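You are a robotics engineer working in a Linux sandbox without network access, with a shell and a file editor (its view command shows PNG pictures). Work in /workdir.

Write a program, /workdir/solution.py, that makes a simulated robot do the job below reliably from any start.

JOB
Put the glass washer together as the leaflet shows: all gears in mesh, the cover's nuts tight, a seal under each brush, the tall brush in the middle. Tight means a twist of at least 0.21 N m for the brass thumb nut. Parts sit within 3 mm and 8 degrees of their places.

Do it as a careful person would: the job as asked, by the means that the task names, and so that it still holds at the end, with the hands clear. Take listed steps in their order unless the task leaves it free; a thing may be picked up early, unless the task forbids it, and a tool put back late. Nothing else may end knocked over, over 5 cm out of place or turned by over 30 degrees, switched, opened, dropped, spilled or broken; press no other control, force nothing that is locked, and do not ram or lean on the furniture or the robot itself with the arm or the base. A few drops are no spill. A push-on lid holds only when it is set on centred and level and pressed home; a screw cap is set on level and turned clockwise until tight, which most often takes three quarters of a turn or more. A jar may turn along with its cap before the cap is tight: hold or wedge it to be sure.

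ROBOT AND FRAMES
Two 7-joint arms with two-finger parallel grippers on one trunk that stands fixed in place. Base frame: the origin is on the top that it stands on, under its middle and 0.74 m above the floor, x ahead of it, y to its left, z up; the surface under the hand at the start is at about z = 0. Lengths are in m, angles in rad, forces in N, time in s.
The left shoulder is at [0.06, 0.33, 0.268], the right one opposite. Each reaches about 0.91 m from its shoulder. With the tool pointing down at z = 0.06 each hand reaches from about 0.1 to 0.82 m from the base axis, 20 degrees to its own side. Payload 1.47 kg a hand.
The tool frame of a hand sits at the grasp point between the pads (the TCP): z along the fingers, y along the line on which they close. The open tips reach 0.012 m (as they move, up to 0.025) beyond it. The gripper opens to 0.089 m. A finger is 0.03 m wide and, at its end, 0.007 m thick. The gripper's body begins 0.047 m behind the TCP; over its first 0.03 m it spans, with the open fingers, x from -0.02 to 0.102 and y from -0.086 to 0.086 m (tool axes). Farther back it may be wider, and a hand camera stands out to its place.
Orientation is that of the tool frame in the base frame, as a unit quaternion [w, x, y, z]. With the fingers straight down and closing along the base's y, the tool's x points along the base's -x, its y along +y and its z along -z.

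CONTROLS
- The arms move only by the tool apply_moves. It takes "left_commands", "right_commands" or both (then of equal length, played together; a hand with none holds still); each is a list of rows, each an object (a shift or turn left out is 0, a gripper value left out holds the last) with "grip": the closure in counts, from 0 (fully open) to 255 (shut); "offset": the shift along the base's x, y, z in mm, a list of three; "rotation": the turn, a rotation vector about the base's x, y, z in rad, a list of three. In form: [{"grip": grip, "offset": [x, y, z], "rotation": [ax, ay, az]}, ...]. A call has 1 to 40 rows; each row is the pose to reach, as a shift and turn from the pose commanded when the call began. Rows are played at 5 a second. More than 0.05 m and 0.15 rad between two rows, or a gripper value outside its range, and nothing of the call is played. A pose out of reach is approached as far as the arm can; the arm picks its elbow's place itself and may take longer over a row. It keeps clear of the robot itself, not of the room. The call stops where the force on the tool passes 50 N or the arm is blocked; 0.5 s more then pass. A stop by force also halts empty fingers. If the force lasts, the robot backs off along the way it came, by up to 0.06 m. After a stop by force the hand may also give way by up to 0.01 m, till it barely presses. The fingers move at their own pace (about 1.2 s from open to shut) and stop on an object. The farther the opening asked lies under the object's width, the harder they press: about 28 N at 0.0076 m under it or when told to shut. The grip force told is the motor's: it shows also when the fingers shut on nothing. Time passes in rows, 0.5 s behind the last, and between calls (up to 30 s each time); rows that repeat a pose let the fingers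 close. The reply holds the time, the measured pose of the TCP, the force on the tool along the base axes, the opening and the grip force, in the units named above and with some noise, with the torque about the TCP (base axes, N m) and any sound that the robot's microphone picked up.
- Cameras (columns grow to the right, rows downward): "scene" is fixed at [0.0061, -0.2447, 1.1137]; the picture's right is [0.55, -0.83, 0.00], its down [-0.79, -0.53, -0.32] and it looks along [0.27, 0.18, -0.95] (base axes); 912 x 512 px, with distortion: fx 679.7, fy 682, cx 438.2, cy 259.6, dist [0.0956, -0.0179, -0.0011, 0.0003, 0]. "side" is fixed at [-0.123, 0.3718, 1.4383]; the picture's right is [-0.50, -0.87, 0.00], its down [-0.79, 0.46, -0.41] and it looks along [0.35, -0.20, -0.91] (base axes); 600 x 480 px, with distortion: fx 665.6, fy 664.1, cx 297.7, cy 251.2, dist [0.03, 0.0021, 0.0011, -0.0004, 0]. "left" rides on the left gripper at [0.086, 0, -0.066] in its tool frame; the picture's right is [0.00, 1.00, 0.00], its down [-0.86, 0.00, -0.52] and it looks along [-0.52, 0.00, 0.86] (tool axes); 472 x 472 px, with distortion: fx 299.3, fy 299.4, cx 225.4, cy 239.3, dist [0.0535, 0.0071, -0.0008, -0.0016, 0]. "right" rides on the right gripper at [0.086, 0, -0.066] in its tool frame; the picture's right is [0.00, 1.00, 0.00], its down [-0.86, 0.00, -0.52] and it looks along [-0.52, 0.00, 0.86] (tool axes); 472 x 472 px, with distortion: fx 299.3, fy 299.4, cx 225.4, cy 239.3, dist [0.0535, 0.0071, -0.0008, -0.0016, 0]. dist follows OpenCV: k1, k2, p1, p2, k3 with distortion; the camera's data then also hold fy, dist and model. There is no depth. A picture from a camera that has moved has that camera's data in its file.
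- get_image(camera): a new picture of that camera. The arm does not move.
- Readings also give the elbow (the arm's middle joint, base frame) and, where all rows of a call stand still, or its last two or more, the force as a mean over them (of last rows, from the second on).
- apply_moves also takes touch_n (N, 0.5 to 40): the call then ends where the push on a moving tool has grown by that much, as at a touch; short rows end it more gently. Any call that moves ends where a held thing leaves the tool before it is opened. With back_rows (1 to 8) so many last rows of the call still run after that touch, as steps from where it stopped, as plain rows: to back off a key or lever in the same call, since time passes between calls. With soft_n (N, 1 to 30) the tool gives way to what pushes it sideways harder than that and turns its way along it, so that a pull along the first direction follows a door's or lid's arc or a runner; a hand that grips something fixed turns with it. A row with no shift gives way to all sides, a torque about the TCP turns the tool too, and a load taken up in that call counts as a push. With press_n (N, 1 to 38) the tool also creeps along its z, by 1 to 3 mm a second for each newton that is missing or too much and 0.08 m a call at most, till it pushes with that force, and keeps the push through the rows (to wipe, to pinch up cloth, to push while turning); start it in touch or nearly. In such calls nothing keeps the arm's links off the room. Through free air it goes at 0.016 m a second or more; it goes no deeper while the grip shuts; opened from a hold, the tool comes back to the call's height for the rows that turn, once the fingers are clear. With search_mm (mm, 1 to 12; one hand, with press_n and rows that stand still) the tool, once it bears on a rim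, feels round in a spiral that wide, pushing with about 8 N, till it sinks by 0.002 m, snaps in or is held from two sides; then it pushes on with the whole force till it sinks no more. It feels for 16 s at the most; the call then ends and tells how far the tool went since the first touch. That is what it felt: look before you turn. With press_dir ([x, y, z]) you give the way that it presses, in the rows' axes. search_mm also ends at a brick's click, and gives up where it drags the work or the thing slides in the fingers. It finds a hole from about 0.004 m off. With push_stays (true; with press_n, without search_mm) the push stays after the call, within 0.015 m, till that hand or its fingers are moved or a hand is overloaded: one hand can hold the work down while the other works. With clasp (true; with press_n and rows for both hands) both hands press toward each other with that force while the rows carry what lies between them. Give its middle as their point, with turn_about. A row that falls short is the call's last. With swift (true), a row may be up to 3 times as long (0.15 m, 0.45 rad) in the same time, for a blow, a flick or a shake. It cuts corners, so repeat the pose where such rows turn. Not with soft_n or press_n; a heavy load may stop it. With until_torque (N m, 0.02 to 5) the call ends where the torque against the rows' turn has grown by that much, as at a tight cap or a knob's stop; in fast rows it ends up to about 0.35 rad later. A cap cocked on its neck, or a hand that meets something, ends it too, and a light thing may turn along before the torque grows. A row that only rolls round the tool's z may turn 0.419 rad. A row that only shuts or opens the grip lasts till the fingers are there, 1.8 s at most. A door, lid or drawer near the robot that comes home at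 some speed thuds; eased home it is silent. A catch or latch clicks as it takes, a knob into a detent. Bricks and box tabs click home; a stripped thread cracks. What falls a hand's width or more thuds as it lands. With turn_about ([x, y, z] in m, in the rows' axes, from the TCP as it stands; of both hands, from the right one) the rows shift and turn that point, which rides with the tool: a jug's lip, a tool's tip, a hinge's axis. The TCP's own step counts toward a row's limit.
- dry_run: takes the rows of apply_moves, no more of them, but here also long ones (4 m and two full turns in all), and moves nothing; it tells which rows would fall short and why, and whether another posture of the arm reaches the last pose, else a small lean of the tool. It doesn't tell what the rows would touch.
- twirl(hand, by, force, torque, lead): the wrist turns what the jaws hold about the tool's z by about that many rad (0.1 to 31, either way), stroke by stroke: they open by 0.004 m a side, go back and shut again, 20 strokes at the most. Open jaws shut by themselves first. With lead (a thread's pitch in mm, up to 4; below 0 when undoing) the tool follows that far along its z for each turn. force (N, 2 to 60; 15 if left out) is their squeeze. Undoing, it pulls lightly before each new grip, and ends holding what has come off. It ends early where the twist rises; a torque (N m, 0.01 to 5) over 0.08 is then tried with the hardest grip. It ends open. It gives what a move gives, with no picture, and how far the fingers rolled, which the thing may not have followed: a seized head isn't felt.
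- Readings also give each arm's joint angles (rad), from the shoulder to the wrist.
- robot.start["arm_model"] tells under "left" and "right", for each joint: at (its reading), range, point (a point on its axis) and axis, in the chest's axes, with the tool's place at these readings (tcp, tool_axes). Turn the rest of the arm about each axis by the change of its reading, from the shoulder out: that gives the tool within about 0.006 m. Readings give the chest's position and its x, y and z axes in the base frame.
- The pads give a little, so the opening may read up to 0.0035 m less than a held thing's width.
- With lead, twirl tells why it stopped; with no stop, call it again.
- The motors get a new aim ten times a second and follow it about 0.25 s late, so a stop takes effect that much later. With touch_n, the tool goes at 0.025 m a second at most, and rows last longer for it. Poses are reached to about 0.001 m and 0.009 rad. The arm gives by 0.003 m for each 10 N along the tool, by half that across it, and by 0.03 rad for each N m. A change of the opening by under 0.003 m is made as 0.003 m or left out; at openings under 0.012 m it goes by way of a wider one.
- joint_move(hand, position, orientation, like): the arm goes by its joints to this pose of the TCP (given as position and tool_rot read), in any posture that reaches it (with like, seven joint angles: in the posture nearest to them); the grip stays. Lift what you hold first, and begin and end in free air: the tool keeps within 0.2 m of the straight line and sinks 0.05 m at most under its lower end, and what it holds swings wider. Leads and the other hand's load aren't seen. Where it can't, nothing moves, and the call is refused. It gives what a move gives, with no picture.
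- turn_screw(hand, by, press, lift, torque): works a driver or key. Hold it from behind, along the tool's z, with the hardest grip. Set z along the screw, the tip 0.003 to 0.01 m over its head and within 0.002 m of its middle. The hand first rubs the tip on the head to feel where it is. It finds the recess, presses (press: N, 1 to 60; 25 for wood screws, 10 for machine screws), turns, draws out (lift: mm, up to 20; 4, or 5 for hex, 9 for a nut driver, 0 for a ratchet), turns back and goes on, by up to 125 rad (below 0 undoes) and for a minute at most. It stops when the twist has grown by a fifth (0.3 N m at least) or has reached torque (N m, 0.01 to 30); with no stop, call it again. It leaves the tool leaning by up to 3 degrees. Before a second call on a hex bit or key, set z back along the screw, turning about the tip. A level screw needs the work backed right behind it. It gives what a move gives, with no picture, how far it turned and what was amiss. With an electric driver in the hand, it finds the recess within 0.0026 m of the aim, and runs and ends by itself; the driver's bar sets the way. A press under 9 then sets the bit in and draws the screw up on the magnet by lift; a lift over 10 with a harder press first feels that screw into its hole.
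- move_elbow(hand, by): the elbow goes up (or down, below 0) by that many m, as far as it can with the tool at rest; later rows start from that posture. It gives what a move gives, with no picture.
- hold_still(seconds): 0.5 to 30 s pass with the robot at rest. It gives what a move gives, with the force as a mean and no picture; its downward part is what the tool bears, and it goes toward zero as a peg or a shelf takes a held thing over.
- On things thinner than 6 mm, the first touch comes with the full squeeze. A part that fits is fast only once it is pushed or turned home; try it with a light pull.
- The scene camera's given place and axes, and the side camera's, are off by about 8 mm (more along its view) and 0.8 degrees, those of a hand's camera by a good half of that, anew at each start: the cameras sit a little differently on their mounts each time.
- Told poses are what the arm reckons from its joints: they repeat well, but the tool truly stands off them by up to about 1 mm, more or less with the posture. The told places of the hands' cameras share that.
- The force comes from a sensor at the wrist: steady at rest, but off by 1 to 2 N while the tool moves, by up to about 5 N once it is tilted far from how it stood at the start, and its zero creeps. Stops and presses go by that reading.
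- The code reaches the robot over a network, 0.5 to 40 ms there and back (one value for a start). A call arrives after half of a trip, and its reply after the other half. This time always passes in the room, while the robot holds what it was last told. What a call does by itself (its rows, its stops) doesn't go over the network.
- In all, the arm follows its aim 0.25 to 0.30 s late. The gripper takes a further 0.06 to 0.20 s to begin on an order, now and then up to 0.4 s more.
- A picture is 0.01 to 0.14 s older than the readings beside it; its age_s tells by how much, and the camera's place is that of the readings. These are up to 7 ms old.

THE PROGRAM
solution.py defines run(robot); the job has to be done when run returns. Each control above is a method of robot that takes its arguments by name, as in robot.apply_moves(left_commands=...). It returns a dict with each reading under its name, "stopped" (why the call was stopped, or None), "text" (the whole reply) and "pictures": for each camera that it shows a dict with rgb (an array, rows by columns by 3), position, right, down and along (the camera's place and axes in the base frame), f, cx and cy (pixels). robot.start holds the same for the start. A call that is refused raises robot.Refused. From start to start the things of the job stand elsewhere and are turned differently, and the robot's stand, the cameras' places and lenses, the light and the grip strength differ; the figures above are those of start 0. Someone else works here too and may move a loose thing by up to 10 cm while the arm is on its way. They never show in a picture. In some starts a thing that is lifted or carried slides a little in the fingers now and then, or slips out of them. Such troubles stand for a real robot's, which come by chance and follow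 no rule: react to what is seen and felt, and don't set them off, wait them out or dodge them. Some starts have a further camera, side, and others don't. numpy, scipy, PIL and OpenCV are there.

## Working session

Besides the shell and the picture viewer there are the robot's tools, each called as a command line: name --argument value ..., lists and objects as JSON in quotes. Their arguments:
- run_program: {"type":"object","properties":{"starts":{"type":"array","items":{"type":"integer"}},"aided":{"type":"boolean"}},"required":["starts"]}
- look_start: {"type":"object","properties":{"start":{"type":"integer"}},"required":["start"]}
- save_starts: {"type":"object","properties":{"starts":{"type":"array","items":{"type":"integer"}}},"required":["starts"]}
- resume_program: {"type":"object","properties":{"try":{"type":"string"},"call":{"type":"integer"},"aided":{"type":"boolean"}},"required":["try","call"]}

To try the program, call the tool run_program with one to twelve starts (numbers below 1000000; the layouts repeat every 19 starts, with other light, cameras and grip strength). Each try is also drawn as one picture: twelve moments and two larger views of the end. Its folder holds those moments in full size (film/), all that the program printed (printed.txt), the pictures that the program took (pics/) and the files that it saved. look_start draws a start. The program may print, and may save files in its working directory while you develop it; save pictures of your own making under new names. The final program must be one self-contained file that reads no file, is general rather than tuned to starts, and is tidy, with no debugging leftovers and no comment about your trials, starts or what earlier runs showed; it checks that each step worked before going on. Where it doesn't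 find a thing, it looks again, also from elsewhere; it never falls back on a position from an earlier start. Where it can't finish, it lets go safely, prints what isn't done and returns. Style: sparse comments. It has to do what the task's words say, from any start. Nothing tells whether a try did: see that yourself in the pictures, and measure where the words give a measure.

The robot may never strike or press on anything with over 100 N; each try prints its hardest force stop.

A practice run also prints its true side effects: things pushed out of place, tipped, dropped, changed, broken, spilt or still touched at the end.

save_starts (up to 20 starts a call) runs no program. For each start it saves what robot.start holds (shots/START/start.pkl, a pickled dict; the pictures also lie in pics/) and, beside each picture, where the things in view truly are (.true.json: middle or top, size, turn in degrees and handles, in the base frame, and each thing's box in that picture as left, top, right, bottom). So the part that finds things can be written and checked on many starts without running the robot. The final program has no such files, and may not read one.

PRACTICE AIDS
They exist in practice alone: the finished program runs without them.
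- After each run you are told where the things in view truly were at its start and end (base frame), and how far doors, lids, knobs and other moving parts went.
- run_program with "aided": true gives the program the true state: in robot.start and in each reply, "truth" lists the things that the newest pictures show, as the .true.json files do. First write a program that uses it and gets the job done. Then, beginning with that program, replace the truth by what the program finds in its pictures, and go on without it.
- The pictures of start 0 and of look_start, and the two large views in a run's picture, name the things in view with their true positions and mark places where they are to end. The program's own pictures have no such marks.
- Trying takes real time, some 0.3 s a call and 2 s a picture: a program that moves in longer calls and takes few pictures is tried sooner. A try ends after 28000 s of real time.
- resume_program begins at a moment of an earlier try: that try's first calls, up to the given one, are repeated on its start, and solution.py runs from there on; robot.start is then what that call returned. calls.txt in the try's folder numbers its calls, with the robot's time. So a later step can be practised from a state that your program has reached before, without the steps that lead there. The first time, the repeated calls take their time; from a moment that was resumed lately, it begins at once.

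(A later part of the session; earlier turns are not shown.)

```bash
cd /workdir && cat src/f_job.py
```

```text
# ---------------------------------------------------------------- the job

TIGHT = 0.21          # N m
FLAT, FORK = 8, 16.5  # openings that cover a shaft's tip, and that straddle it
HEADINGS = np.arange(-180, 180, 5)


@dataclass(eq=False)
class Seat:
    """A place on the base, with the heights that a part's underside passes on its way there."""
    kind: Kind
    spot: tuple
    hover: float
    entry: float
    rest: float
    home: float
    part: Part = None

    @property
    def pose(self):
        return upright(*self.spot, self.home)


def leaflet(base):
    """The seats in the order of assembly."""
    deck, boss = RIM + PLATE, RIM + BOSS
    corners = sorted((p for p in PINS if any(p)), key=lambda p: carry(base.pose, (*p, 0))[1])
    low, high = deck + SEAL.height, boss + SEAL.height
    return ([Seat(PINION, DRIVE_PIN, 105, DRIVE_PIN_TOP, FLOOR, FLOOR)]
            + [Seat(GEAR, p, 110, PIN_TOP, FLOOR, FLOOR) for p in PINS]
            + [Seat(COVER, (0, 0), 155, SHAFT_TOP, RIM, RIM)]
            + [Seat(NUT, p, 115, STUD_TOP, STUD_TOP - 8.5, deck + 1.3) for p in STUDS]
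            + [Seat(SEAL, p, 165, SHAFT_TOP, SHAFT_TOP - 3.5, deck if any(p) else boss) for p in PINS]
            + [Seat(SHORT_BRUSH, p, 170, SHAFT_TOP, low, low) for p in corners]
            + [Seat(TALL_BRUSH, (0, 0), low + SHORT_BRUSH.height + 15, SHAFT_TOP, high, high)])


def grasp_pose(kind, heading, lean):
    """The tool's pose in the frame of a part."""
    tool, slant = tool_pose((0, 0, 0), heading, lean), np.sin(np.radians(lean))
    tip = fingertip(kind.width)
    on_axis = tool[:3, :3] @ (-14 * slant, 0, tip - min(kind.height - kind.hold, 30) / 2)
    tool[:3, 3] = -on_axis[0], -on_axis[1], kind.hold + 14 * abs(slant) - tip * tool[2, 2]
    return tool


class Job:
    def __init__(self, robot):
        self.bench = Bench()
        self.arms = [Arm(robot, name, self.bench) for name in ('left', 'right')]
        self.busy = None
        self.base_poses = {}  # as each arm reckons it
        self.to_do = []

    def run(self):
        for step, arm in product((self.duck, self.park), self.arms):
            self.persist(step, arm)
        self.persist(self.get_bearings)
        self.to_do = leaflet(self.bench.base)
        while self.to_do:
            self.persist(self.fit, self.to_do[0])
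            self.to_do.pop(0)

    def persist(self, step, *arguments):
        for attempt in range(7):
            try:
                if attempt and self.to_do:
                    self.recover()
                return step(*arguments)
            except Trouble as trouble:
                print(f'Setback: {trouble}')
        raise Trouble('too many setbacks')

    def fit(self, seat):
        if not seat.part:
            self.put_on(seat)
        if seat.kind is NUT:
            self.tighten(seat)
        if seat.kind is SEAL:
            self.push_home(seat)

    # ---- getting about

    def duck(self, arm):
        """Takes the hand down from under the shelf, and the elbow in."""
        goal = spun(arm.aim, -10 * arm.side * arm.joints[6])
        goal[:3, 3] = np.clip(goal[:3, 3], (330, -370, 215), (430, 370, 215))
        free = np.arange(7) != 2
        arm.swing(arm.solve(arm.joints[None] * np.where(free, 1, .5), goal[None], 12, free)[0][0], goal)

    def park(self, arm):
        y = max(330, arm.side * self.bench.base.position[1] + 340) if self.bench.base else 330
        arm.travel(tool_pose((390, arm.side * min(y, self.bench.extent(arm.side) - 130), 230), 0))

    def use(self, arm):
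        if self.busy not in (None, arm):
            self.park(self.busy)
        self.busy = arm
        if arm in self.base_poses:
            self.bench.base.pose = self.base_poses[arm]
        return arm

    def nearer_arm(self, position):
        return self.arms[int(position[1] < 0)]

    def easiest(self, arm, tools, discs, rise=0, without=None):
        """The cheapest of some tool poses: its cost and index."""
        tools = np.array(tools)
        costs = self.bench.crowding(tools, discs, 7, without)
        short = [group[costs[group].argmin()] for group in np.array_split(np.arange(len(tools)), min(len(tools), 12))]
        costs = costs[short] + arm.postures(tools[short], [rise])[1]
        return costs.min(), short[costs.argmin()]

    # ---- looking

    def overview(self, y, x=360, lean=25):
        arm = self.use(self.nearer_arm((x, y)))
        arm.travel(tool_pose((x, y, 275 + lean), 0, lean), WIDE)
        view = arm.look()
        if arm.mount is MOUNT:
            view.mount = arm.mount = calibrate([view])[0]
        return view

    def get_bearings(self):
        bench = self.bench
        views = [self.overview(side * y, x, lean) for side in (1, -1) for y, x, lean in ((320, 360, 25), (110, 340, 15))]
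        bench.trays = find_trays(views)
        found = find(BASE, views, [], 0)
        for x in (280, 420):
            found = found or find(BASE, [self.overview(y, x, 10) for y in (-160, -40, 40, 160)], [], 0)
        if not found:
            raise Trouble('the base is not in sight')
        bench.base, self.base_poses = found[0], {}
        close_views = [view for arm in self.arms[::-1] for view in self.circle_base(self.use(arm))]
        skew = wrap(sum(arm.side * azimuth(pose[:, 0]) for arm, pose in self.base_poses.items()))
        if abs(skew) > 2 or apart(*self.base_poses.values()) > 6:
            raise Trouble('the two cameras disagree about the base')
        self.base_poses = {arm: spun(pose, -arm.side * skew / 2) for arm, pose in self.base_poses.items()}
        for view in views:
            view.mount = self.nearer_arm(view.tool[:3, 3]).mount
        self.survey(views + close_views)
        covers = [part for part in bench.loose if part.kind is COVER]
        if not covers:
            raise Trouble('the cover is not in sight')
        bench.mark_leaflet(covers[0])

    def circle_base(self, arm):
        base, views = self.bench.base, []
        for turned, lean, gap in ((130, 0, WIDE), (45, 20, 70), (-45, 20, 50), (-130, 0, 30)):
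            heading = azimuth(base.position - arm.shoulder) + turned
            arm.travel(tool_pose(base.position + 220 * UP - 15 * toward(heading), heading, lean), gap)
            views.append(arm.look())
            base.pose, share = measure(views[-1], base, [], 8)
            if share < .5:
                raise Trouble('the base is not where it was')
        ends = carry(base.pose, np.multiply((*DRIVE_PIN, DRIVE_PIN_TOP), [(1, 1, 1), (-1, -1, 1)]))
        glints = sum(sample(cv2.dilate(cv2.morphologyEx(view.channels['glint'], cv2.MORPH_TOPHAT, np.ones((15, 15))),
                                       np.ones((7, 7))), view.project(ends)) for view in views)
        base.pose = spun(base.pose, 180 * glints.argmax())
        arm.mount, base.pose = calibrate(views, base)
        self.base_poses[arm] = base.pose
        for view in views:
            view.mount = arm.mount
        return views

    def take_stock(self, views):
        """Strikes off the loose parts that are gone, and looks for those that are missing."""
        bench = self.bench
        for part in list(bench.loose):
            others = [other for other in bench.parts() if other is not part]
            _, share, shown = sighting(part, views[-1:], [views[-1].layers(others)], others, 4)
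            if shown > .9 and share < .45:
                bench.loose.remove(part)
        on_washer = [(kind, bench.landmark()[1]) for kind in (GEAR, PINION, NUT, SEAL) if self.to_do]
        for kind, z in [(kind, TRAY_TOP - 1) for kind in LOOSE_KINDS] + on_washer:
            if bench.missing(kind):
                found = find(kind, views, bench.parts(), z, bench.support, .64 if self.to_do else .52)
                bench.loose += found[:bench.missing(kind)]

    def survey(self, views=(), near=None):
        """Looks from more and more places, till all parts are found."""
        bench, views = self.bench, list(views)
        across = np.linspace(bench.extent(1) - 190, 190 - bench.extent(-1), 6)
        stations = [(y, x, lean) for x, lean in ((290, 0), (360, 25), (470, 25)) for y in across]
        if near is not None:
            stations.sort(key=lambda s: np.hypot(s[0] - near[1], s[1] + 4 * s[2] - 90 - near[0]))
        if views:
            self.take_stock(views)
        for station in stations:
            if views and not any(map(bench.missing, LOOSE_KINDS)):
                break
            views.append(self.overview(*station))
            self.take_stock(views[-3:])
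        return views

    def look_round(self, point):
        arm, views = self.use(self.nearer_arm(point)), []
        for sector in np.split(HEADINGS, 4):
            tools = [tool_pose((*point[:2], 240) + (35 - 3.5 * lean) * toward(heading), heading, lean)
                     for heading in sector[3:-3:2] for lean in (0, 15)]
            cost, best = self.easiest(arm, tools, hand_discs(WIDE))
            if cost < 25:
                arm.travel(tools[best], WIDE)
                views.append(arm.look())
        return views

    def track_washer(self):
        """Finds the washer again if it has been moved."""
        bench = self.bench
        x, y, _ = bench.base.position
        for aside in (0, -100, 100):
            view, (landmark, _) = self.overview(y + aside, x + 20, 10), bench.landmark()
            if measure(view, landmark, bench.parts(), 1.5)[1] > .55:
                return
            for found in find(landmark.kind, [view], bench.loose, landmark.position[2]):
                change = spun(found.pose, 180 * (found.pose[:, 0] @ landmark.pose[:, 0] < 0)) @ inverse(landmark.pose)
                self.base_poses = {arm: change @ pose for arm, pose in self.base_poses.items()}
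                return

    def sight_seat(self, view, seat, load):
        """Where a seat is; a bare shaft has some play in the cover."""
        bench, place = self.bench, self.bench.base.pose @ seat.pose
        others = [part for part in bench.assembly() if part.kind is not GEAR or apart(part.pose, place) > 9]
        others += bench.loose + [Part(load.kind, view.tool @ load.pose)]
        if seat.kind in (PINION, GEAR, NUT, SEAL) and measure(view, bench.landmark()[0], others, 1.5)[1] < .45:
            raise Trouble('the washer is not where it was')
        if seat.kind is SEAL:
            pose, share = measure(view, Part(SHAFT, at_height(place, 0)), others, 2)
            if share > .5 and apart(pose, place) < 2.2:
                return at_height(pose, seat.home)
        return place

    # ---- handling

    def plan_grasp(self, arm, part, seat):
        """The cost of the best way to take a part to a seat, and the tool's pose on the part."""
        kind, plans = part.kind, []
        discs, goal = hand_discs(kind.opening), self.bench.base.pose @ seat.pose
        headings = {PINION: HEADINGS[::9] + 22.5, COVER: HEADINGS[::18]}.get(kind, HEADINGS)
        for lean in (0, -15, 15, -30, 30, 40):
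            penalty = abs(lean) / (8 if kind.tall else 1)
            if plans and min(plans)[0] < penalty + 2:
                break
            there, best = self.easiest(arm, [part.pose @ grasp_pose(kind, h, lean) for h in headings], discs,
                                       seat.hover, part)
            here, _ = self.easiest(arm, [goal @ grasp_pose(kind, h, lean) for h in HEADINGS],
                                   hand_discs(kind.width + 8), seat.hover - seat.home)
            plans.append((there + here + penalty, headings[best], lean))
        cost, heading, lean = min(plans)
        return cost, grasp_pose(kind, heading, lean)

    def plan_rescue(self, arm, part):
        """The same for a fallen part, which is to be stood up."""
        kind, plans = part.kind, [(np.inf, None)]
        tips = box((-15, 15), (-kind.opening / 2, kind.opening / 2), [fingertip(kind.width)])
        ground = max(part.points[:, 2].min(), TRAY_TOP) + .5
        deeper = upright(0, 0, -10 * (tilt_of(part.pose) > 50 and not kind.tall))
        for lean in range(-125, 56, 10):
            tools = [part.pose @ deeper @ grasp_pose(kind, heading, lean) for heading in HEADINGS]
            tools = [raised(tool, max(ground - carry(tool, tips)[:, 2].min(), 0))
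                     for tool in tools if abs(tool[2, 1]) < .15 and -32 < lean_of(tool) < 58]
            if tools:
                cost, best = self.easiest(arm, tools, hand_discs(kind.opening), 70, part)
                plans.append((cost + abs(lean) / 8 + 15 * (lean < kind.least_lean), inverse(part.pose) @ tools[best]))
        return min(plans, key=lambda plan: plan[0])

    def choose(self, seat, parts):
        """The hold and the arm for the part that is easiest to take, and that part; None if all are hemmed in."""
        options = []
        for across, part in product((1, -1), sorted(parts, key=lambda p: p.position[1])):
            if all(cost > (8 if across > 0 else 35) for cost, *_ in options):
                arm = self.nearer_arm(across * part.position)
                options.append((*self.plan_grasp(arm, part, seat), arm, part))
        cost, *choice = min(options, key=lambda option: option[0])
        return choice if cost < 50 else None

    def fetch(self, seat):
        """Takes up a part for the seat, after standing elsewhere what is in the way."""
        for _ in range(3):
            parts = [part for part in self.bench.loose if part.kind is seat.kind]
            if not parts:
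                raise Trouble(f'no {seat.kind.name} is in sight')
            choice = self.choose(seat, parts)
            if choice:
                return self.take(*choice)
            nearest = sorted((part for part in self.bench.loose if part.kind.tall and part not in parts),
                             key=lambda part: apart(part.pose, parts[0].pose) - part.kind.height / 2)[:1]
            choice = nearest and self.choose(next(s for s in self.to_do if s.kind is nearest[0].kind), nearest)
            if not choice:
                break
            self.take(*choice)
            self.let_go()
        raise Trouble(f'no {seat.kind.name} is within reach')

    def take(self, hold, arm, part):
        bench, kind = self.bench, part.kind

        def grasp():
            return part.pose @ hold

        def check_reached(above):
            if arm.pose[2, 3] > grasp()[2, 3] + above + 2.5:
                bench.snags.append(grasp())
                raise Trouble(f'the hand met something at the {kind.name}')

        above = kind.height - kind.hold + 30
        self.use(arm).travel(raised(grasp(), above), kind.opening, above)
        check_reached(above + 2)
        view = arm.look()
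        part.pose, share = max((measure(view, part, bench.parts(), slack) for slack in (6, 18)), key=lambda m: m[1])
        bench.loose.remove(part)
        if share < .5:
            raise Trouble(f'the {kind.name} is not where it was seen')
        arm.settle(raised(grasp(), above - 5), (0, 0, 20))
        arm.lower(grasp()[2, 3], 5, 5)
        check_reached(0)
        if kind in (SHORT_BRUSH, TALL_BRUSH):
            bench.pegs.append(upright(*part.position))
        self.lift(arm, part)
        return arm

    def lift(self, arm, part):
        for gap in (20, 21, 18, 21, 18) if part.kind is SEAL else (0,):
            if part.kind is SEAL and arm.gap < 19:
                arm.grip(SEAL.opening)
            if arm.squeeze < 1.2:
                arm.grip(gap)
        if abs(arm.gap - part.kind.width) > 7.5 or arm.squeeze < 1.2:
            raise Trouble(f'the fingers missed the {part.kind.name}')
        arm.load = Part(part.kind, inverse(arm.pose) @ part.pose)
        arm.load.pose[1, 3] = 0
        arm.rise(70, step=12)

    def check_load(self, arm, view):
        pose, share = find_held(view, arm.load)
        if share < .5:
            raise Trouble(f'the {arm.load.kind.name} is not in the hand as it should be')
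        arm.load.pose = pose

    def insert(self, arm, seat):
        """Brings the load down on its pin, stud or shaft till it rests; gives its pose at home."""
        kind, place = seat.kind, self.bench.base.pose @ seat.pose

        def goal(spin, z):
            return at_height(spun(place, spin), z) @ inverse(arm.load.pose)

        def press():
            beyond = 0 if kind is SEAL else 7  # a seal would tip between the pads
            return arm.lower(goal(spin, seat.rest - beyond)[2, 3], 11) - goal(spin, 0)[2, 3]

        spins = (0, 180) if kind is COVER else HEADINGS
        spin = spins[self.easiest(arm, [goal(s, seat.home) for s in spins], hand_discs(arm.gap + 8),
                                  seat.hover - seat.home)[1]]
        arm.travel(goal(spin, seat.hover), dip=seat.hover - seat.home)
        for _ in range(3):
            view = arm.look()
            self.check_load(arm, view)
            place = self.sight_seat(view, seat, arm.load)
            arm.settle(goal(spin, seat.entry + 7), arm.load.position)
            z = press()
            if z > seat.entry - 4.5 and kind is not SEAL:
                arm.feel_for_hole()
                z = press()
            for wiggle in (7, -14):
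                if kind is GEAR and seat.rest + 6 < z < seat.rest + 18:
                    arm.line(spun(raised(arm.aim, 2), wiggle))
                    z = press()
            if seat.rest - 4 < z < seat.rest + kind.play:
                return spun(place, spin)
            arm.rise(seat.hover - z, step=10)
        raise Trouble(f'the {kind.name} does not go on')

    def put_on(self, seat):
        arm, kind = self.fetch(seat), seat.kind
        place = self.insert(arm, seat)
        arm.load = None
        arm.grip(kind.width + 8)
        seat.part = Part(kind, inverse(self.bench.base.pose) @ place)
        self.bench.fitted.append(seat.part)
        arm.rise(max(kind.height, seat.entry - seat.rest + 7) - kind.hold + 10, step=15)

    def reach_over(self, seat, gap):
        """Brings a hand over a nut or seal; gives the height at which its fingertips would have that home."""
        arm, top = self.busy, seat.kind.height + fingertip(gap)
        over = at_height(self.bench.base.pose @ seat.part.pose, seat.entry + top + 3)
        if apart(arm.aim, over) < 4 and arm.aim[2, 2] < -.997 and arm.aim[2, 3] > seat.rest + top:
            arm.settle(tool_pose(over[:3, 3], heading_of(arm.aim)), (0, 0, 20))
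        else:
            tools = [tool_pose(over[:3, 3], heading) for heading in HEADINGS]
            lows = [at_height(tool, seat.home + top) for tool in tools]
            _, best, arm = min(((*self.easiest(one, lows, hand_discs(36), 60), one) for one in self.arms),
                               key=lambda option: option[0] - 3 * (option[2] is self.busy))
            self.use(arm).travel(tools[best], dip=seat.entry - seat.home)
        arm.grip(gap)
        return arm, seat.home + top

    def strike_off(self, seat):
        self.bench.fitted.remove(seat.part)
        seat.part = None

    def check_height(self, seat, excess):
        if excess < -2.2:
            self.strike_off(seat)
            raise Trouble(f'the {seat.kind.name} is not on its seat')
        return excess

    def push_home(self, seat):
        """Presses a seal level and flush with the shaft's tip, then slides it down with forked fingers."""
        arm, home = self.reach_over(seat, FLAT)
        over, at_rest, flush = arm.aim, arm.wrench, seat.entry + fingertip(FLAT)
        for force in (14, 18, 22):
            arm.bear_down(flush + 1, force, 3, at_rest)
            if arm.pose[2, 3] > flush + 5:  # a cocked seal comes level when its top is drawn toward the high side
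                arm.line(frame(force / 7 * toward(azimuth((arm.wrench - at_rest)[3:]) + 90)) @ arm.aim)
        if arm.pose[2, 3] > flush + 5:
            arm.line(over, 10)
            self.strike_off(seat)
            arm.grip(SEAL.opening)
            arm.lower(flush - 3, 5)
            self.lift(arm, Part(SEAL, upright(*over[:2, 3], seat.entry - 5)))
            raise Trouble('the seal is cocked')
        arm.bear_down(flush + 1, 34, 3, at_rest)
        felt = (arm.wrench - at_rest)[2] > 2.5
        arm.line(over, 10)
        arm.grip(FORK)
        arm.bear_down(home + 1, 36, 10, at_rest)
        arm.rise(-2.5)
        excess = arm.pose[2, 3] - home
        arm.line(over, 15)
        if not felt and not seal_shows(arm.look(), raised(self.bench.base.pose @ seat.part.pose, excess)):
            self.strike_off(seat)
            raise Trouble('the seal fell off its shaft')
        if self.check_height(seat, excess) > 1.5:
            raise Trouble('the seal does not go home')

    def stroke(self, arm, lowest):
        """How far the hand may roll to either side of where it is."""
        ends = []
        for way in (1, -1):
            joints, costs = arm.joints[None], []
            for angle in range(0, 131, 10):
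                tool = spun(arm.aim, way * angle)
                joints = arm.solve(joints, tool[None], 2)[0]
                costs.append(arm.strain(joints)[0] + self.bench.crowding(at_height(tool, lowest)[None], hand_discs(36), 5)[0])
            ends.append(way * 10 * (np.cumprod(np.array(costs) < costs[0] + 3).sum() - 1))
        return ends

    def screw_down(self, arm, lowest):
        """Turns the nut between the fingers clockwise, stroke by stroke; tells whether it got tight."""
        def roll(by, sink=0, **options):
            shares = np.linspace(0, 1, int(abs(by) / 22) + 2)[1:]
            return arm.follow([raised(spun(arm.aim, by * s), -sink * s) for s in shares], **options)

        middle = heading_of(arm.aim)
        first, last = self.stroke(arm, lowest)
        for _ in range(25):
            roll(first - wrap(heading_of(arm.aim) - middle))
            at_rest = arm.wrench[5]
            arm.grip(0)
            if abs(arm.gap - NUT.width) > 3.5:
                raise Trouble('the fingers missed the nut')
            if roll(last - first, min(THREAD * (first - last) / 360, arm.aim[2, 3] - lowest), until_torque=.15):
                for twist in at_rest + TIGHT * np.linspace(1.45, 1.15, 20):  # weak fingers slip before the most
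                    if roll(-3, until_torque=max(twist + .03 - arm.wrench[5], .08)) or arm.wrench[5] > twist:
                        return True
            arm.grip(NUT.width + 8)
        return False

    def feel_nut(self, seat):
        """How far above home a nut is."""
        arm, home = self.reach_over(seat, FORK)
        excess = arm.lower(home - 5, 4, 5) - home
        arm.rise(4)
        return self.check_height(seat, excess)

    def tighten(self, seat):
        excess = self.feel_nut(seat)
        arm, lowest = self.busy, seat.home + NUT.hold + fingertip(NUT.width)
        arm.grip(NUT.width + 8)
        arm.lower(lowest + excess, 5, 5)
        tight = self.screw_down(arm, lowest)
        arm.grip(NUT.width + 8)
        arm.rise(25, step=15)
        if self.feel_nut(seat) > 1.5 or not tight:
            raise Trouble('the nut does not get tight')
        arm.rise(16)

    # ---- setbacks

    def set_down(self, arm):
        """Puts the load on a tray, upright if the hold allows it."""
        bench, load, hold = self.bench, arm.load, inverse(arm.load.pose)
        lean = max(lean_of(hold), load.kind.least_lean - 3)
        if load.kind.tall and lean > lean_of(hold):
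            lean = lean_of(arm.pose)
        tool = tool_pose(hold[:3, 3], heading_of(hold), lean)
        points = carry(tool, load.points)
        tool[:3, 3] -= *(points.min(0) + points.max(0))[:2] / 2, points[:, 2].min()
        if load.kind is COVER:
            place, spins = bench.cover_place, (0, 180)
        else:
            place, spins = bench.free_place(upright(380, arm.side * 250)), HEADINGS
        tools = [spun(place, spin) @ tool for spin in spins]
        tool = tools[self.easiest(arm, tools, arm.discs(), 40)[1]]
        arm.travel(raised(tool, 40), dip=40)
        arm.lower(tool[2, 3] - 10, 5)
        bench.loose.append(Part(load.kind, tool @ load.pose))

    def let_go(self):
        arm = self.busy
        if arm.load and arm.gap > 5 and arm.squeeze > .8:
            self.set_down(arm)
        arm.load = None
        if arm.squeeze > .8:
            arm.grip(min(arm.gap + 10, WIDE))
        arm.rise(np.clip(210 - arm.aim[2, 3], 15, 110), step=20)

    def rescue(self, kind, point, views):
        """Stands a part on a tray if it lies near the point; that may take several holds."""
        bench = self.bench
        for _ in range(4):
            views = views + self.look_round(point)
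            part = len(views) > 1 and find_fallen(kind, point, views, bench.parts())
            if not part:
                return
            if tilt_of(part.pose) < 5 and part.position[2] < TRAY_TOP + 3:
                bench.loose.append(Part(kind, upright(*part.position[:2], bench.support(part.pose), azimuth(part.pose[:, 0]))))
                return
            cost, hold, arm = min(((*self.plan_rescue(arm, part), arm) for arm in self.arms), key=lambda plan: plan[0])
            if cost > 75:
                return
            bench.loose.append(part)
            self.take(hold, arm, part)
            self.let_go()
            if tilt_of(bench.loose[-1].pose) < 5:
                return
            point, views = carry(bench.loose.pop().pose, hub(kind)), []

    def recover(self):
        near = self.busy.pose[:3, 3]
        self.let_go()
        self.track_washer()
        bench, kind, views = self.bench, self.to_do[0].kind, self.survey(near=near)
        for point in spot_fallen(kind, views, bench.parts(), bench.open_area()) if bench.missing(kind) else []:
            if bench.missing(kind):
                self.rescue(kind, point, views)

    def stand_clear(self):
        if self.busy:
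            self.let_go()
            self.park(self.busy)


def run(robot):
    job = Job(robot)
    try:
        job.run()
    except Trouble:
        print('Not done:', ', '.join(seat.kind.name for seat in job.to_do) or 'any of the assembly')
    try:
        job.stand_clear()
    except Trouble as trouble:
        print(f'The hands are not clear: {trouble}')
```

```bash
cd /workdir && cat src/e_arm.py src/d_bench.py src/z_debug.py
```

```text
# ---------------------------------------------------------------- the arms

WIDE = 88.9


class Arm:
    def __init__(self, robot, name, bench):
        self.robot, self.name, self.bench = robot, name, bench
        self.side = 1 if name == 'left' else -1
        model = {key: np.array(value) for key, value in robot.start['arm_model'][name].items()}
        chest = frame(1000 * np.array(robot.start['chest position']), np.array(robot.start['chest axes']).T)
        self.axes = model['axis'] @ chest[:3, :3].T
        self.pivots = carry(chest, 1000 * model['point'])
        self.home = chest @ frame(1000 * model['tcp'], model['tool_axes'].T)
        self.home_joints, self.limits = model['at'], model['range'].T
        self.shoulder = self.pivots[0]
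        self.mount = MOUNT
        self.load = None  # posed in the tool frame
        self.barred = []  # postures in which the arm met something
        self.read(robot.start)
        self.aim = self.pose

    def read(self, reply):
        def value(key):
            return np.array(reply[f'{self.name}_{key}'])

        self.pose = frame(1000 * value('position'), Rotation.from_quat(np.roll(value('tool_rot'), -1)).as_matrix())
        self.gap, self.joints = 1000 * float(value('finger_gap')), value('joint angles')
        self.wrench, self.squeeze = np.r_[value('contact_force'), value('ft_torque')], value('grip_force')

    def chain(self, joints):
        """Tool poses, joint axes and pivots for rows of joint angles."""
        link, axes, pivots = np.tile(np.eye(4), (len(joints), 1, 1)), [], []
        for axis, pivot, angles in zip(self.axes, self.pivots, (joints - self.home_joints).T):
            axes.append(link[:, :3, :3] @ axis)
            pivots.append(link[:, :3, :3] @ pivot + link[:, :3, 3])
            link[:, :3, :3] = link[:, :3, :3] @ Rotation.from_rotvec(np.outer(angles, axis)).as_matrix()
            link[:, :3, 3] = pivots[-1] - link[:, :3, :3] @ pivot
        return link @ self.home, np.stack(axes, 1), np.stack(pivots, 1)

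    def solve(self, joints, goals, rounds, free=1):
        """Follows the goals with the least change of the joints; also gives what is left and the last Jacobian."""
        for _ in range(rounds):
            tools, axes, pivots = self.chain(joints)
            turns = Rotation.from_matrix(goals[:, :3, :3] @ tools[:, :3, :3].transpose(0, 2, 1)).as_rotvec()
            error = np.c_[(goals - tools)[:, :3, 3] / 300, turns]
            slopes = np.dstack([np.cross(axes, tools[:, None, :3, 3] - pivots) / 300, axes]).transpose(0, 2, 1) * free
            back = slopes.transpose(0, 2, 1)
            step = (back @ np.linalg.solve(slopes @ back + 1e-4 * np.eye(6), error[..., None]))[..., 0]
            joints = joints + step / np.maximum(abs(step).max(1, keepdims=True) / .3, 1)
        return joints, 300 * length(error), slopes

    def strain(self, joints):
        """A cost for each posture, for leaving the room, stretching or nearing a joint's end."""
        tools, axes, pivots = self.chain(joints)
        elbow, wrist = pivots[:, 3], pivots[:, 5]
        forearm = axes[:, 4] * np.sign(((elbow - wrist) * axes[:, 4]).sum(1, keepdims=True))
        balls = [(elbow - 55 * axes[:, 3], 58), (elbow + 15 * axes[:, 3], 58),
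                 *[(wrist + d * forearm, r) for d, r in ((0, 55), (60, 64), (120, 74), (180, 76), (240, 70))],
                 *[(tools[:, :3] @ (x, 0, z, 1), r) for x, z, r in ((0, -235, 45), (0, -60, 90), (90, -66, 25))]]
        extents, cost = (self.bench.extent(1), self.bench.extent(-1)), 0
        for centre, radius in balls:
            x, y, z = centre.T
            ahead, above = x - NICHE_FRONT, z - NICHE_HEIGHT
            shelf = np.maximum(np.minimum(ahead, above), 0) - np.hypot(np.minimum(ahead, 0), np.minimum(above, 0))
            robot = np.maximum(105 - np.hypot(x - self.shoulder[0], y + self.shoulder[1]), 65 - np.hypot(x, y))
            cost = np.maximum(cost, radius + np.max([shelf, robot, y - extents[0], -y - extents[1]], 0))
        for posture in self.barred:
            cost = cost + 25 * np.maximum(1 - length((joints - posture)[:, :6]) / .6, 0)
        beyond = np.maximum(self.limits[0] - joints, joints - self.limits[1]).max(1)
        return cost + 200 * np.maximum(beyond + .15, 0) + 20 * np.maximum(1 - joints[:, 3], 0)

    def postures(self, goals, rises=()):
        """For each tool pose, the best way to hold the elbow for it and for rises from it, and its cost."""
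        way = np.sign(self.axes[0, 2])
        outward = azimuth((goals[:, :3, 3] - 250 * goals[:, :3, 2] - self.shoulder).T)
        joints = np.tile([0, -.2, 0, 2.2, 0, 1.2, 0], (len(goals), 1))
        joints[:, 0] = way * np.radians(outward)
        joints[:, 6] = -way * np.radians(wrap(azimuth(goals[:, :3, 1].T) + 90 - outward))
        joints, _, _ = self.solve(joints, goals, 12, np.arange(7) != 2)
        count, goals, joints = len(goals), np.tile(goals, (2, 1, 1)), np.tile(joints, (2, 1))
        swing, options = np.outer(np.repeat([1, -1], count), np.eye(7)[2]), []
        for step in range(13):
            joints, miss, slopes = self.solve(joints, goals, 3)
            reached = [(joints, miss)] + [self.solve(joints, raised(goals, rise), 4)[:2] for rise in rises]
            cost = np.max([self.strain(angles) + np.maximum(short - 1, 0) for angles, short in reached], 0)
            options += [np.c_[cost + .4 * step, joints].reshape(2, count, 8)]
            idle = np.linalg.svd(slopes)[2][:, -1]
            swing = idle * np.where((idle * swing).sum(1, keepdims=True) < 0, -1, 1)
            joints = joints + .22 * swing
        options = np.vstack(options)
        best = options[options[..., 0].argmin(0), np.arange(count)]
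        return best[:, 1:], best[:, 0] + best[:, 7] ** 2 / 3

    def discs(self):
        discs = hand_discs(self.gap)
        if self.load:
            ends = carry(self.load.pose, [(0, 0, 0), (0, 0, self.load.kind.height)])
            edge = self.load.points[:48:4]
            discs = np.vstack([discs, np.c_[ends, [self.load.kind.radius] * 2], np.c_[edge, np.zeros(len(edge))]])
        return discs

    def route(self, goal, dip):
        """Postures to swing through: from above where the tool is to above the goal."""
        def hazard(stops):
            joints = np.vstack([np.linspace(a, b, 22) for a, b in zip(stops, stops[1:])])
            tools = self.chain(joints)[0]
            costs = self.strain(joints) + 2 * self.bench.crowding(tools, self.discs(), 14)
            effort = tools[:, 2, 3].mean() / 60 + len(stops) + 100 * max(stops[1:, 3].max() - 2.92, 0)
            return costs.max() - min(costs[0], present) + costs.mean() / 2 + effort

        present = self.strain(self.joints[None])[0]
        ends = np.vstack([self.joints, self.postures(goal[None], (-dip, np.clip(240 - goal[2, 3], 0, 80)))[0]])
        heights = range(70, 390, 20)
        lifts = np.array([at_height(end, max(z, end[2, 3])) for z in heights for end in (self.pose, goal)])
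        routes = list(self.solve(np.tile(ends, (len(heights), 1)), lifts, 7)[0].reshape(-1, 2, 7))
        best = min(routes, key=hazard)
        if hazard(best) > 10:
            middles = self.chain(np.mean(routes, 1))[0]
            detours = [(stops, at_height(frame((x, 0, 0)) @ middle, max(z, 200, goal[2, 3])))
                       for stops, middle, z in zip(routes, middles, heights) for x in (-120, -60, 0, 90)]
            vias = self.postures(np.array([pose for _, pose in detours]))[0]
            best = min([best] + [np.insert(stops, 1, via, 0) for (stops, _), via in zip(detours, vias)], key=hazard)
        return best, hazard(best)

    def command(self, control, **arguments):
        """Runs a control; tells why it stopped early, if it did."""
        try:
            reply = getattr(self.robot, control)(**arguments)
        except self.robot.Refused as refusal:
            raise Refusal(f'the {self.name} arm refused a move: {refusal}') from None
        self.read(reply)
        stopped = reply['stopped'] or ''
        if stopped:
            self.aim = self.pose
        if 'blocked' in stopped:
            self.barred.append(self.joints)
        if 'blocked' in stopped or 'its limit' in stopped:
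            raise Trouble(stopped)
        if self.load and (self.gap < self.load.kind.width - 9 or self.squeeze < .4):
            raise Trouble(f'the {self.load.kind.name} slipped out of the hand')
        return stopped

    def follow(self, poses, gap=None, **options):
        """Plays poses as rows; tells whether they ended at a touch."""
        rows = [{'offset': (pose - self.aim)[:3, 3].tolist(), 'rotation': turn_between(self.aim, pose).tolist()}
                for pose in poses]
        if gap is not None:
            rows[0]['grip'] = float(np.clip(255 * (1 - gap / WIDE), 0, 255))
        stopped = self.command('apply_moves', **{f'{self.name}_commands': rows}, **options)
        if 'left the tool' in stopped:  # also told when a light hold merely eases
            nearest = np.argmin([length((pose - self.pose)[:3, 3]) + 50 * length(turn_between(self.pose, pose))
                                 for pose in poses])
            return self.follow(poses[nearest:], gap, **options)
        if not stopped:
            self.aim = poses[-1]
        return bool(stopped)

    def line(self, goal, step=35, **options):
        shift, swing = (goal - self.aim)[:3, 3], turn_between(self.aim, goal)
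        count = min(int(max(length(shift) / step, length(swing) / .14)) + 1, 40)
        return self.follow([nudged(self.aim, np.r_[shift, 1000 * swing] * k / count) for k in range(1, count + 1)],
                           **options)

    def rise(self, by, **options):
        self.line(raised(self.aim, by), **options)

    def lower(self, z, force, step=3):
        """Goes straight down to a height or a touch; gives the height reached."""
        start = self.aim
        if self.line(at_height(start, z), step, touch_n=force):
            self.aim = at_height(start, self.pose[2, 3])
        return self.pose[2, 3]

    def bear_down(self, z, force, step, at_rest):
        """Pushes down step by step to a height or a force, giving way sideways."""
        for _ in range(30):
            push = (self.wrench - at_rest)[:3]
            if self.pose[2, 3] < z or push[2] > force:
                return
            sink = min(.3 * (force + 6 - push[2]), step, self.pose[2, 3] - z + 1.5)
            self.line(frame(push * (.25, .25, 0) - sink * UP) @ self.aim, 3)

    def feel_for_hole(self):
        self.follow([self.aim] * 2, press_n=8, press_dir=[0, 0, -1], search_mm=4)
        self.aim = self.pose

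    def grip(self, gap):
        self.follow([self.aim], gap)

    def swing(self, joints, goal, splits=2):
        """Goes to a posture by the joints; failing that in stages, and the last bit in a straight line."""
        try:
            stopped = self.command('joint_move', hand=self.name, position=(goal[:3, 3] / 1000).tolist(),
                                   orientation=np.roll(Rotation.from_matrix(goal[:3, :3]).as_quat(), 1).tolist(),
                                   like=joints.tolist())
        except Refusal:
            stopped = True
        if stopped and splits:
            halfway = (self.joints + joints) / 2
            self.swing(halfway, self.chain(halfway[None])[0][0], splits - 1)
            self.swing(joints, goal, splits - 1)
        elif stopped:
            self.line(goal)
        else:
            self.aim = goal if length((goal - self.pose)[:3, 3]) < 3 else self.pose

    def climb(self, z):
        """Goes straight up, turning the camera away from the other arm if that is in the way."""
        for turned in (0, -40 * np.sign(heading_of(self.aim))):
            self.line(spun(at_height(self.aim, z), turned))
            if self.pose[2, 3] > z - 6:
                return
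            self.aim = self.pose
        raise Trouble(f'the {self.name} hand cannot rise')

    def travel(self, goal, gap=None, dip=0):
        """Goes to a pose, in a posture from which the tool can sink by the dip."""
        stops, hazard = self.route(goal, dip)
        if hazard > 60:
            raise Trouble(f'the {self.name} arm has no clear way')
        tools = self.chain(stops)[0]
        tools[-1] = at_height(goal, max(tools[-1, 2, 3] - 1, goal[2, 3]))
        if tools[0, 2, 3] > self.pose[2, 3] + 3:
            self.climb(tools[0, 2, 3])
        for joints, tool in zip(stops[1:], tools[1:]):
            self.swing(joints, tool)
        if length((goal - self.aim)[:3, 3]) > .5 or (gap is not None and abs(gap - self.gap) > 3):
            self.line(goal, gap=gap)

    def settle(self, goal, point):
        """Goes to a pose nearby, and trims the aim till a point that rides with the tool is where it should be."""
        self.line(goal, 15)
        for _ in range(2):
            error = (carry(goal, point) - carry(self.pose, point)) * (1, 1, 0)
            if length(error) < .75:
                break
            self.line(frame(error) @ self.aim)

    def look(self):
        self.command('hold_still', seconds=.5)
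        picture = self.robot.get_image(camera=self.name)['pictures'][self.name]
        return View(picture, self.pose[:3, 3], self.gap, self.mount)


# ---------------------------------------------------------------- the bench

NICHE_WIDTH, NICHE_FRONT, NICHE_HEIGHT = 490, 303, 607  # room that the arms may count on, before they see more
TRUNK = [block(30, 80, half=(55, 0)), block(25, 600), block(56, 330, (60, 330)), block(56, 330, (60, -330))]


class Bench:
    """What is known to stand where."""

    def __init__(self):
        self.base = None
        self.loose = []
        self.fitted = []  # posed in the frame of the base
        self.trays = []
        self.furniture = []
        self.cover_place = None
        self.pegs = []  # left bare by the brushes
        self.snags = []  # tool poses in which the hand met something

    def mark_leaflet(self, cover):
        """The leaflet leans back from just behind the cover's tray, with the wall behind it."""
        steps = [block(0, top, (215 + top / 2.2, 0), (120, 270)) for top in range(60, 361, 60)]
        self.cover_place = cover.pose
        self.furniture = [(upright(*cover.position[:2]), steps + [block(0, 600, (500, 0), (190, 1500))])]

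    def open_area(self):
        """The cells of the grid between the robot and the leaflet."""
        x, y, _ = np.moveaxis(GRID, -1, 0)
        behind = (x > self.cover_place[0, 3] + 130) & (abs(y - self.cover_place[1, 3]) < 260)
        return (x > np.where(abs(y) < 70, 170, 100)) & (y < self.extent(1)) & (-y < self.extent(-1)) & ~behind

    def assembly(self):
        return [Part(part.kind, self.base.pose @ part.pose) for part in self.fitted]

    def parts(self):
        return ([self.base] if self.base else []) + self.assembly() + self.loose

    def missing(self, kind):
        return kind.count - sum(part.kind is kind for part in self.fitted + self.loose)

    def landmark(self):
        """What shows where the washer stands, and the height of what falls onto it."""
        covers = [part for part in self.assembly() if part.kind is COVER]
        return (covers[0], RIM + PLATE) if covers else (self.base, FLOOR)

    def support(self, pose):
        def within(at, half):
            return (abs(carry(inverse(at), pose[:3, 3]))[:2] < half).all()

        if within(self.base.pose, BASE.blocks[0][2:4]):
            return self.landmark()[1]
        return TRAY_TOP * any(within(*tray) for tray in self.trays)

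    def free_place(self, near):
        """A place on a tray with room round it."""
        def merit(place):
            gaps = [apart(place, part.pose) - part.kind.radius for part in self.parts()]
            return min([110] + gaps + [2 * apart(place, peg) for peg in self.pegs]) - apart(place, near) / 15

        return max((at @ upright(x, y, TRAY_TOP) for at, half in self.trays
                    for x, y in product(*np.linspace(50 - half, half - 50, 11).T)), key=merit)

    def extent(self, side):
        """How far to the left (1) or right (-1) there is room."""
        edges = [side * carry(at, box((-w, w), (-h, h), [0]))[:, 1] for at, (w, h) in self.trays]
        return max([NICHE_WIDTH] + [edge.max() + 170 for edge in edges])

    def crowding(self, tools, discs, margin, without=None):
        """A cost for each tool pose, for coming near known things or low over unknown ground."""
        groups = [(at, [block(0, -99, half=half), *rim(half[0] - 4, half[1] - 4, 4, 14)]) for at, half in self.trays]
        groups += [(p.pose, p.kind.blocks if p is not without else [block(p.kind.radius, -99)]) for p in self.parts()]
        groups += [(upright(0, 0), TRUNK)] + [(at, [block(5, 30)]) for at in self.pegs]
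        points = tools[:, None, :3, 3] + discs[:, :3] @ tools[:, :3, :3].transpose(0, 2, 1)
        points[..., 2] -= np.outer(1 - tools[:, 2, 2] ** 2, discs[:, 3])
        cost, outside = np.zeros(len(tools)), np.inf
        for index, (pose, blocks) in enumerate(groups + self.furniture):
            local = carry(inverse(pose), points)
            for x, y, w, h, radius, top in blocks:
                beside = length(np.maximum(abs(local[..., :2] - (x, y)) - (w, h), 0)) - radius
                outside = np.minimum(outside, beside) if index < len(groups) else outside
                clearance = np.maximum(beside - discs[:, 3], local[..., 2] - top).min(1)
                cost += np.maximum(1 - clearance / margin, 0) ** 2 * 10 + np.interp(clearance, (-1, 1), (10, 0))
        for snag in self.snags:
            cost += np.maximum(15 - length((tools - snag)[:, :2, 3]) - 80 * length((tools - snag)[:, :3, 0]), 0)
        unknown = np.interp(outside + np.minimum(discs[:, 3], 26), (15, 35, 70, 300), (-99, 120, 135, 170))
        return cost + np.maximum(unknown - points[..., 2], 0).max(1) / 8


# ======== development only
import pickle, sys, time, traceback
np.set_printoptions(precision=2, suppress=True, linewidth=250)
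_L = open('log.txt', 'w'); _V = []; _T0 = time.time(); _S = {'n': 0, 't': 0}
def _log(*a): print(*a, file=_L, flush=True)
def _where(): return '/'.join(f.name for f in traceback.extract_stack()[:-2] if f.name in Job.__dict__ and f.name not in ('run', 'persist') or f.name in ('travel', 'settle', 'lower', 'grip', 'roll', 'rise', 'feel_for_hole', 'bear_down'))
def _lean(T): return np.degrees(np.arcsin(T[2, 0]))
def _hook(owner, name, after):
    f = owner[name] if isinstance(owner, dict) else getattr(owner, name)
    def g(*a, **k):
        x = f(*a, **k); after(x, *a, **k); return x
    owner.__setitem__(name, g) if isinstance(owner, dict) else setattr(owner, name, g)
def _read(x, arm, r):
    if not hasattr(arm, 'aim'): return
    _S['n'] += 1; _S['t'] = r['time']
    ex = {k: v for k, v in r.items() if k not in arm.robot.start and 'allow' not in k and 'mean' not in k and 'stop' not in k}
    _log(f"{_S['n']} {r['time']:.1f} ({time.time() - _T0:.0f}) {arm.name[0]} {_where()}", arm.pose[:3, 3].round(1), f'h{heading_of(arm.pose):.1f}/{_lean(arm.pose):.1f} gap {arm.gap:.1f} g', r[arm.name + '_grip_force'], 'F', arm.wrench[:3], f'M {arm.wrench[5]:.2f}', 'q', arm.joints, f'st {arm.strain(arm.joints[None])[0]:.0f}', (r['stopped'] or '')[:130], ex or '')
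_hook(Arm, 'read', _read)
def _pk(p): return p and (p.kind.name, p.pose.copy())
def _look(v, arm):
    _S['n'] += 1; b = arm.bench; v.n = _S['n']
    _V.append(dict(n=v.n, hand=arm.name, tag=_where(), position=v.tool[:3, 3].copy(), gap=v.gap, mount=v.mount, parts=[_pk(p) for p in b.parts()], load=_pk(arm.load), fitted=[_pk(p) for p in b.fitted], trays=b.trays))
_hook(Arm, 'look', _look)
def _measure(x, view, part, others, slack):
    if 'sighting' not in [f.name for f in traceback.extract_stack()]:
        _log(f'  MEASURE {view.n} {part.kind.name} slack {slack}', x[0][:3, 3], 'moved', (x[0] - part.pose)[:2, 3], f'{wrap(azimuth(x[0][:, 0]) - azimuth(part.pose[:, 0])):.2f} share {x[1]:.2f}')
_hook(globals(), 'measure', _measure)
_hook(globals(), 'measure_held', lambda x, v, l, *a: _log(f'  HELD {v.n} {l.kind.name}', (x[0] - l.pose)[:3, 3], (1000 * turn_between(l.pose, x[0])).round(), f'share {x[1]:.2f}'))
_hook(globals(), 'calibrate', lambda x, v, b=None: _log('  MOUNT', (inverse(MOUNT) @ x[0])[:3, 3], 1000 * turn_between(np.eye(4), inverse(MOUNT) @ x[0])))
_hook(Job, 'take_stock', lambda x, j, v: _log('  STOCK', x, ' '.join('%s(%d,%d,%d)' % (p.kind.name[:2], *p.position) for p in j.bench.loose)))
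_hook(Arm, 'route', lambda x, a, g, d: _log(f'  ROUTE hazard {x[1]:.1f} stops {len(x[0])}', x[0][-1]))
_hook(Job, 'plan_grasp', lambda x, j, a, p, s: _log('  PLAN', a.name, p.kind.name, p.position, round(x[0], 1), round(lean_of(x[1]))))
_hook(Job, 'plan_rescue', lambda x, j, a, p: _log('  RESCUE PLAN', a.name, round(x[0], 1), x[1] is not None and (round(lean_of(x[1])), round(lean_of(p.pose @ x[1])), round(heading_of(p.pose @ x[1])))))
_hook(globals(), 'spot_fallen', lambda x, k, *a: _log('  HINTS', k.name, *x))
_hook(globals(), 'find_fallen', lambda x, k, p, v, o: _log('  FALLEN', k.name, p, [w.n for w in v], x and (carry(x.pose, (0, 0, k.height / 2)), round(tilt_of(x.pose)), round(azimuth(x.pose[:, 2])))))
_run = run
_print = print
def print(*a, **k):
    _print(*a, **k)
    if 'file' not in k: _print('PRINT', *a, file=_L, flush=True)
def run(robot):
    try: _run(robot)
    finally:
        pickle.dump(_V, open('views.pkl', 'wb')); print(f"sim {_S['t']:.0f} s, real {time.time() - _T0:.0f} s, cpu {time.process_time():.0f} s")
```

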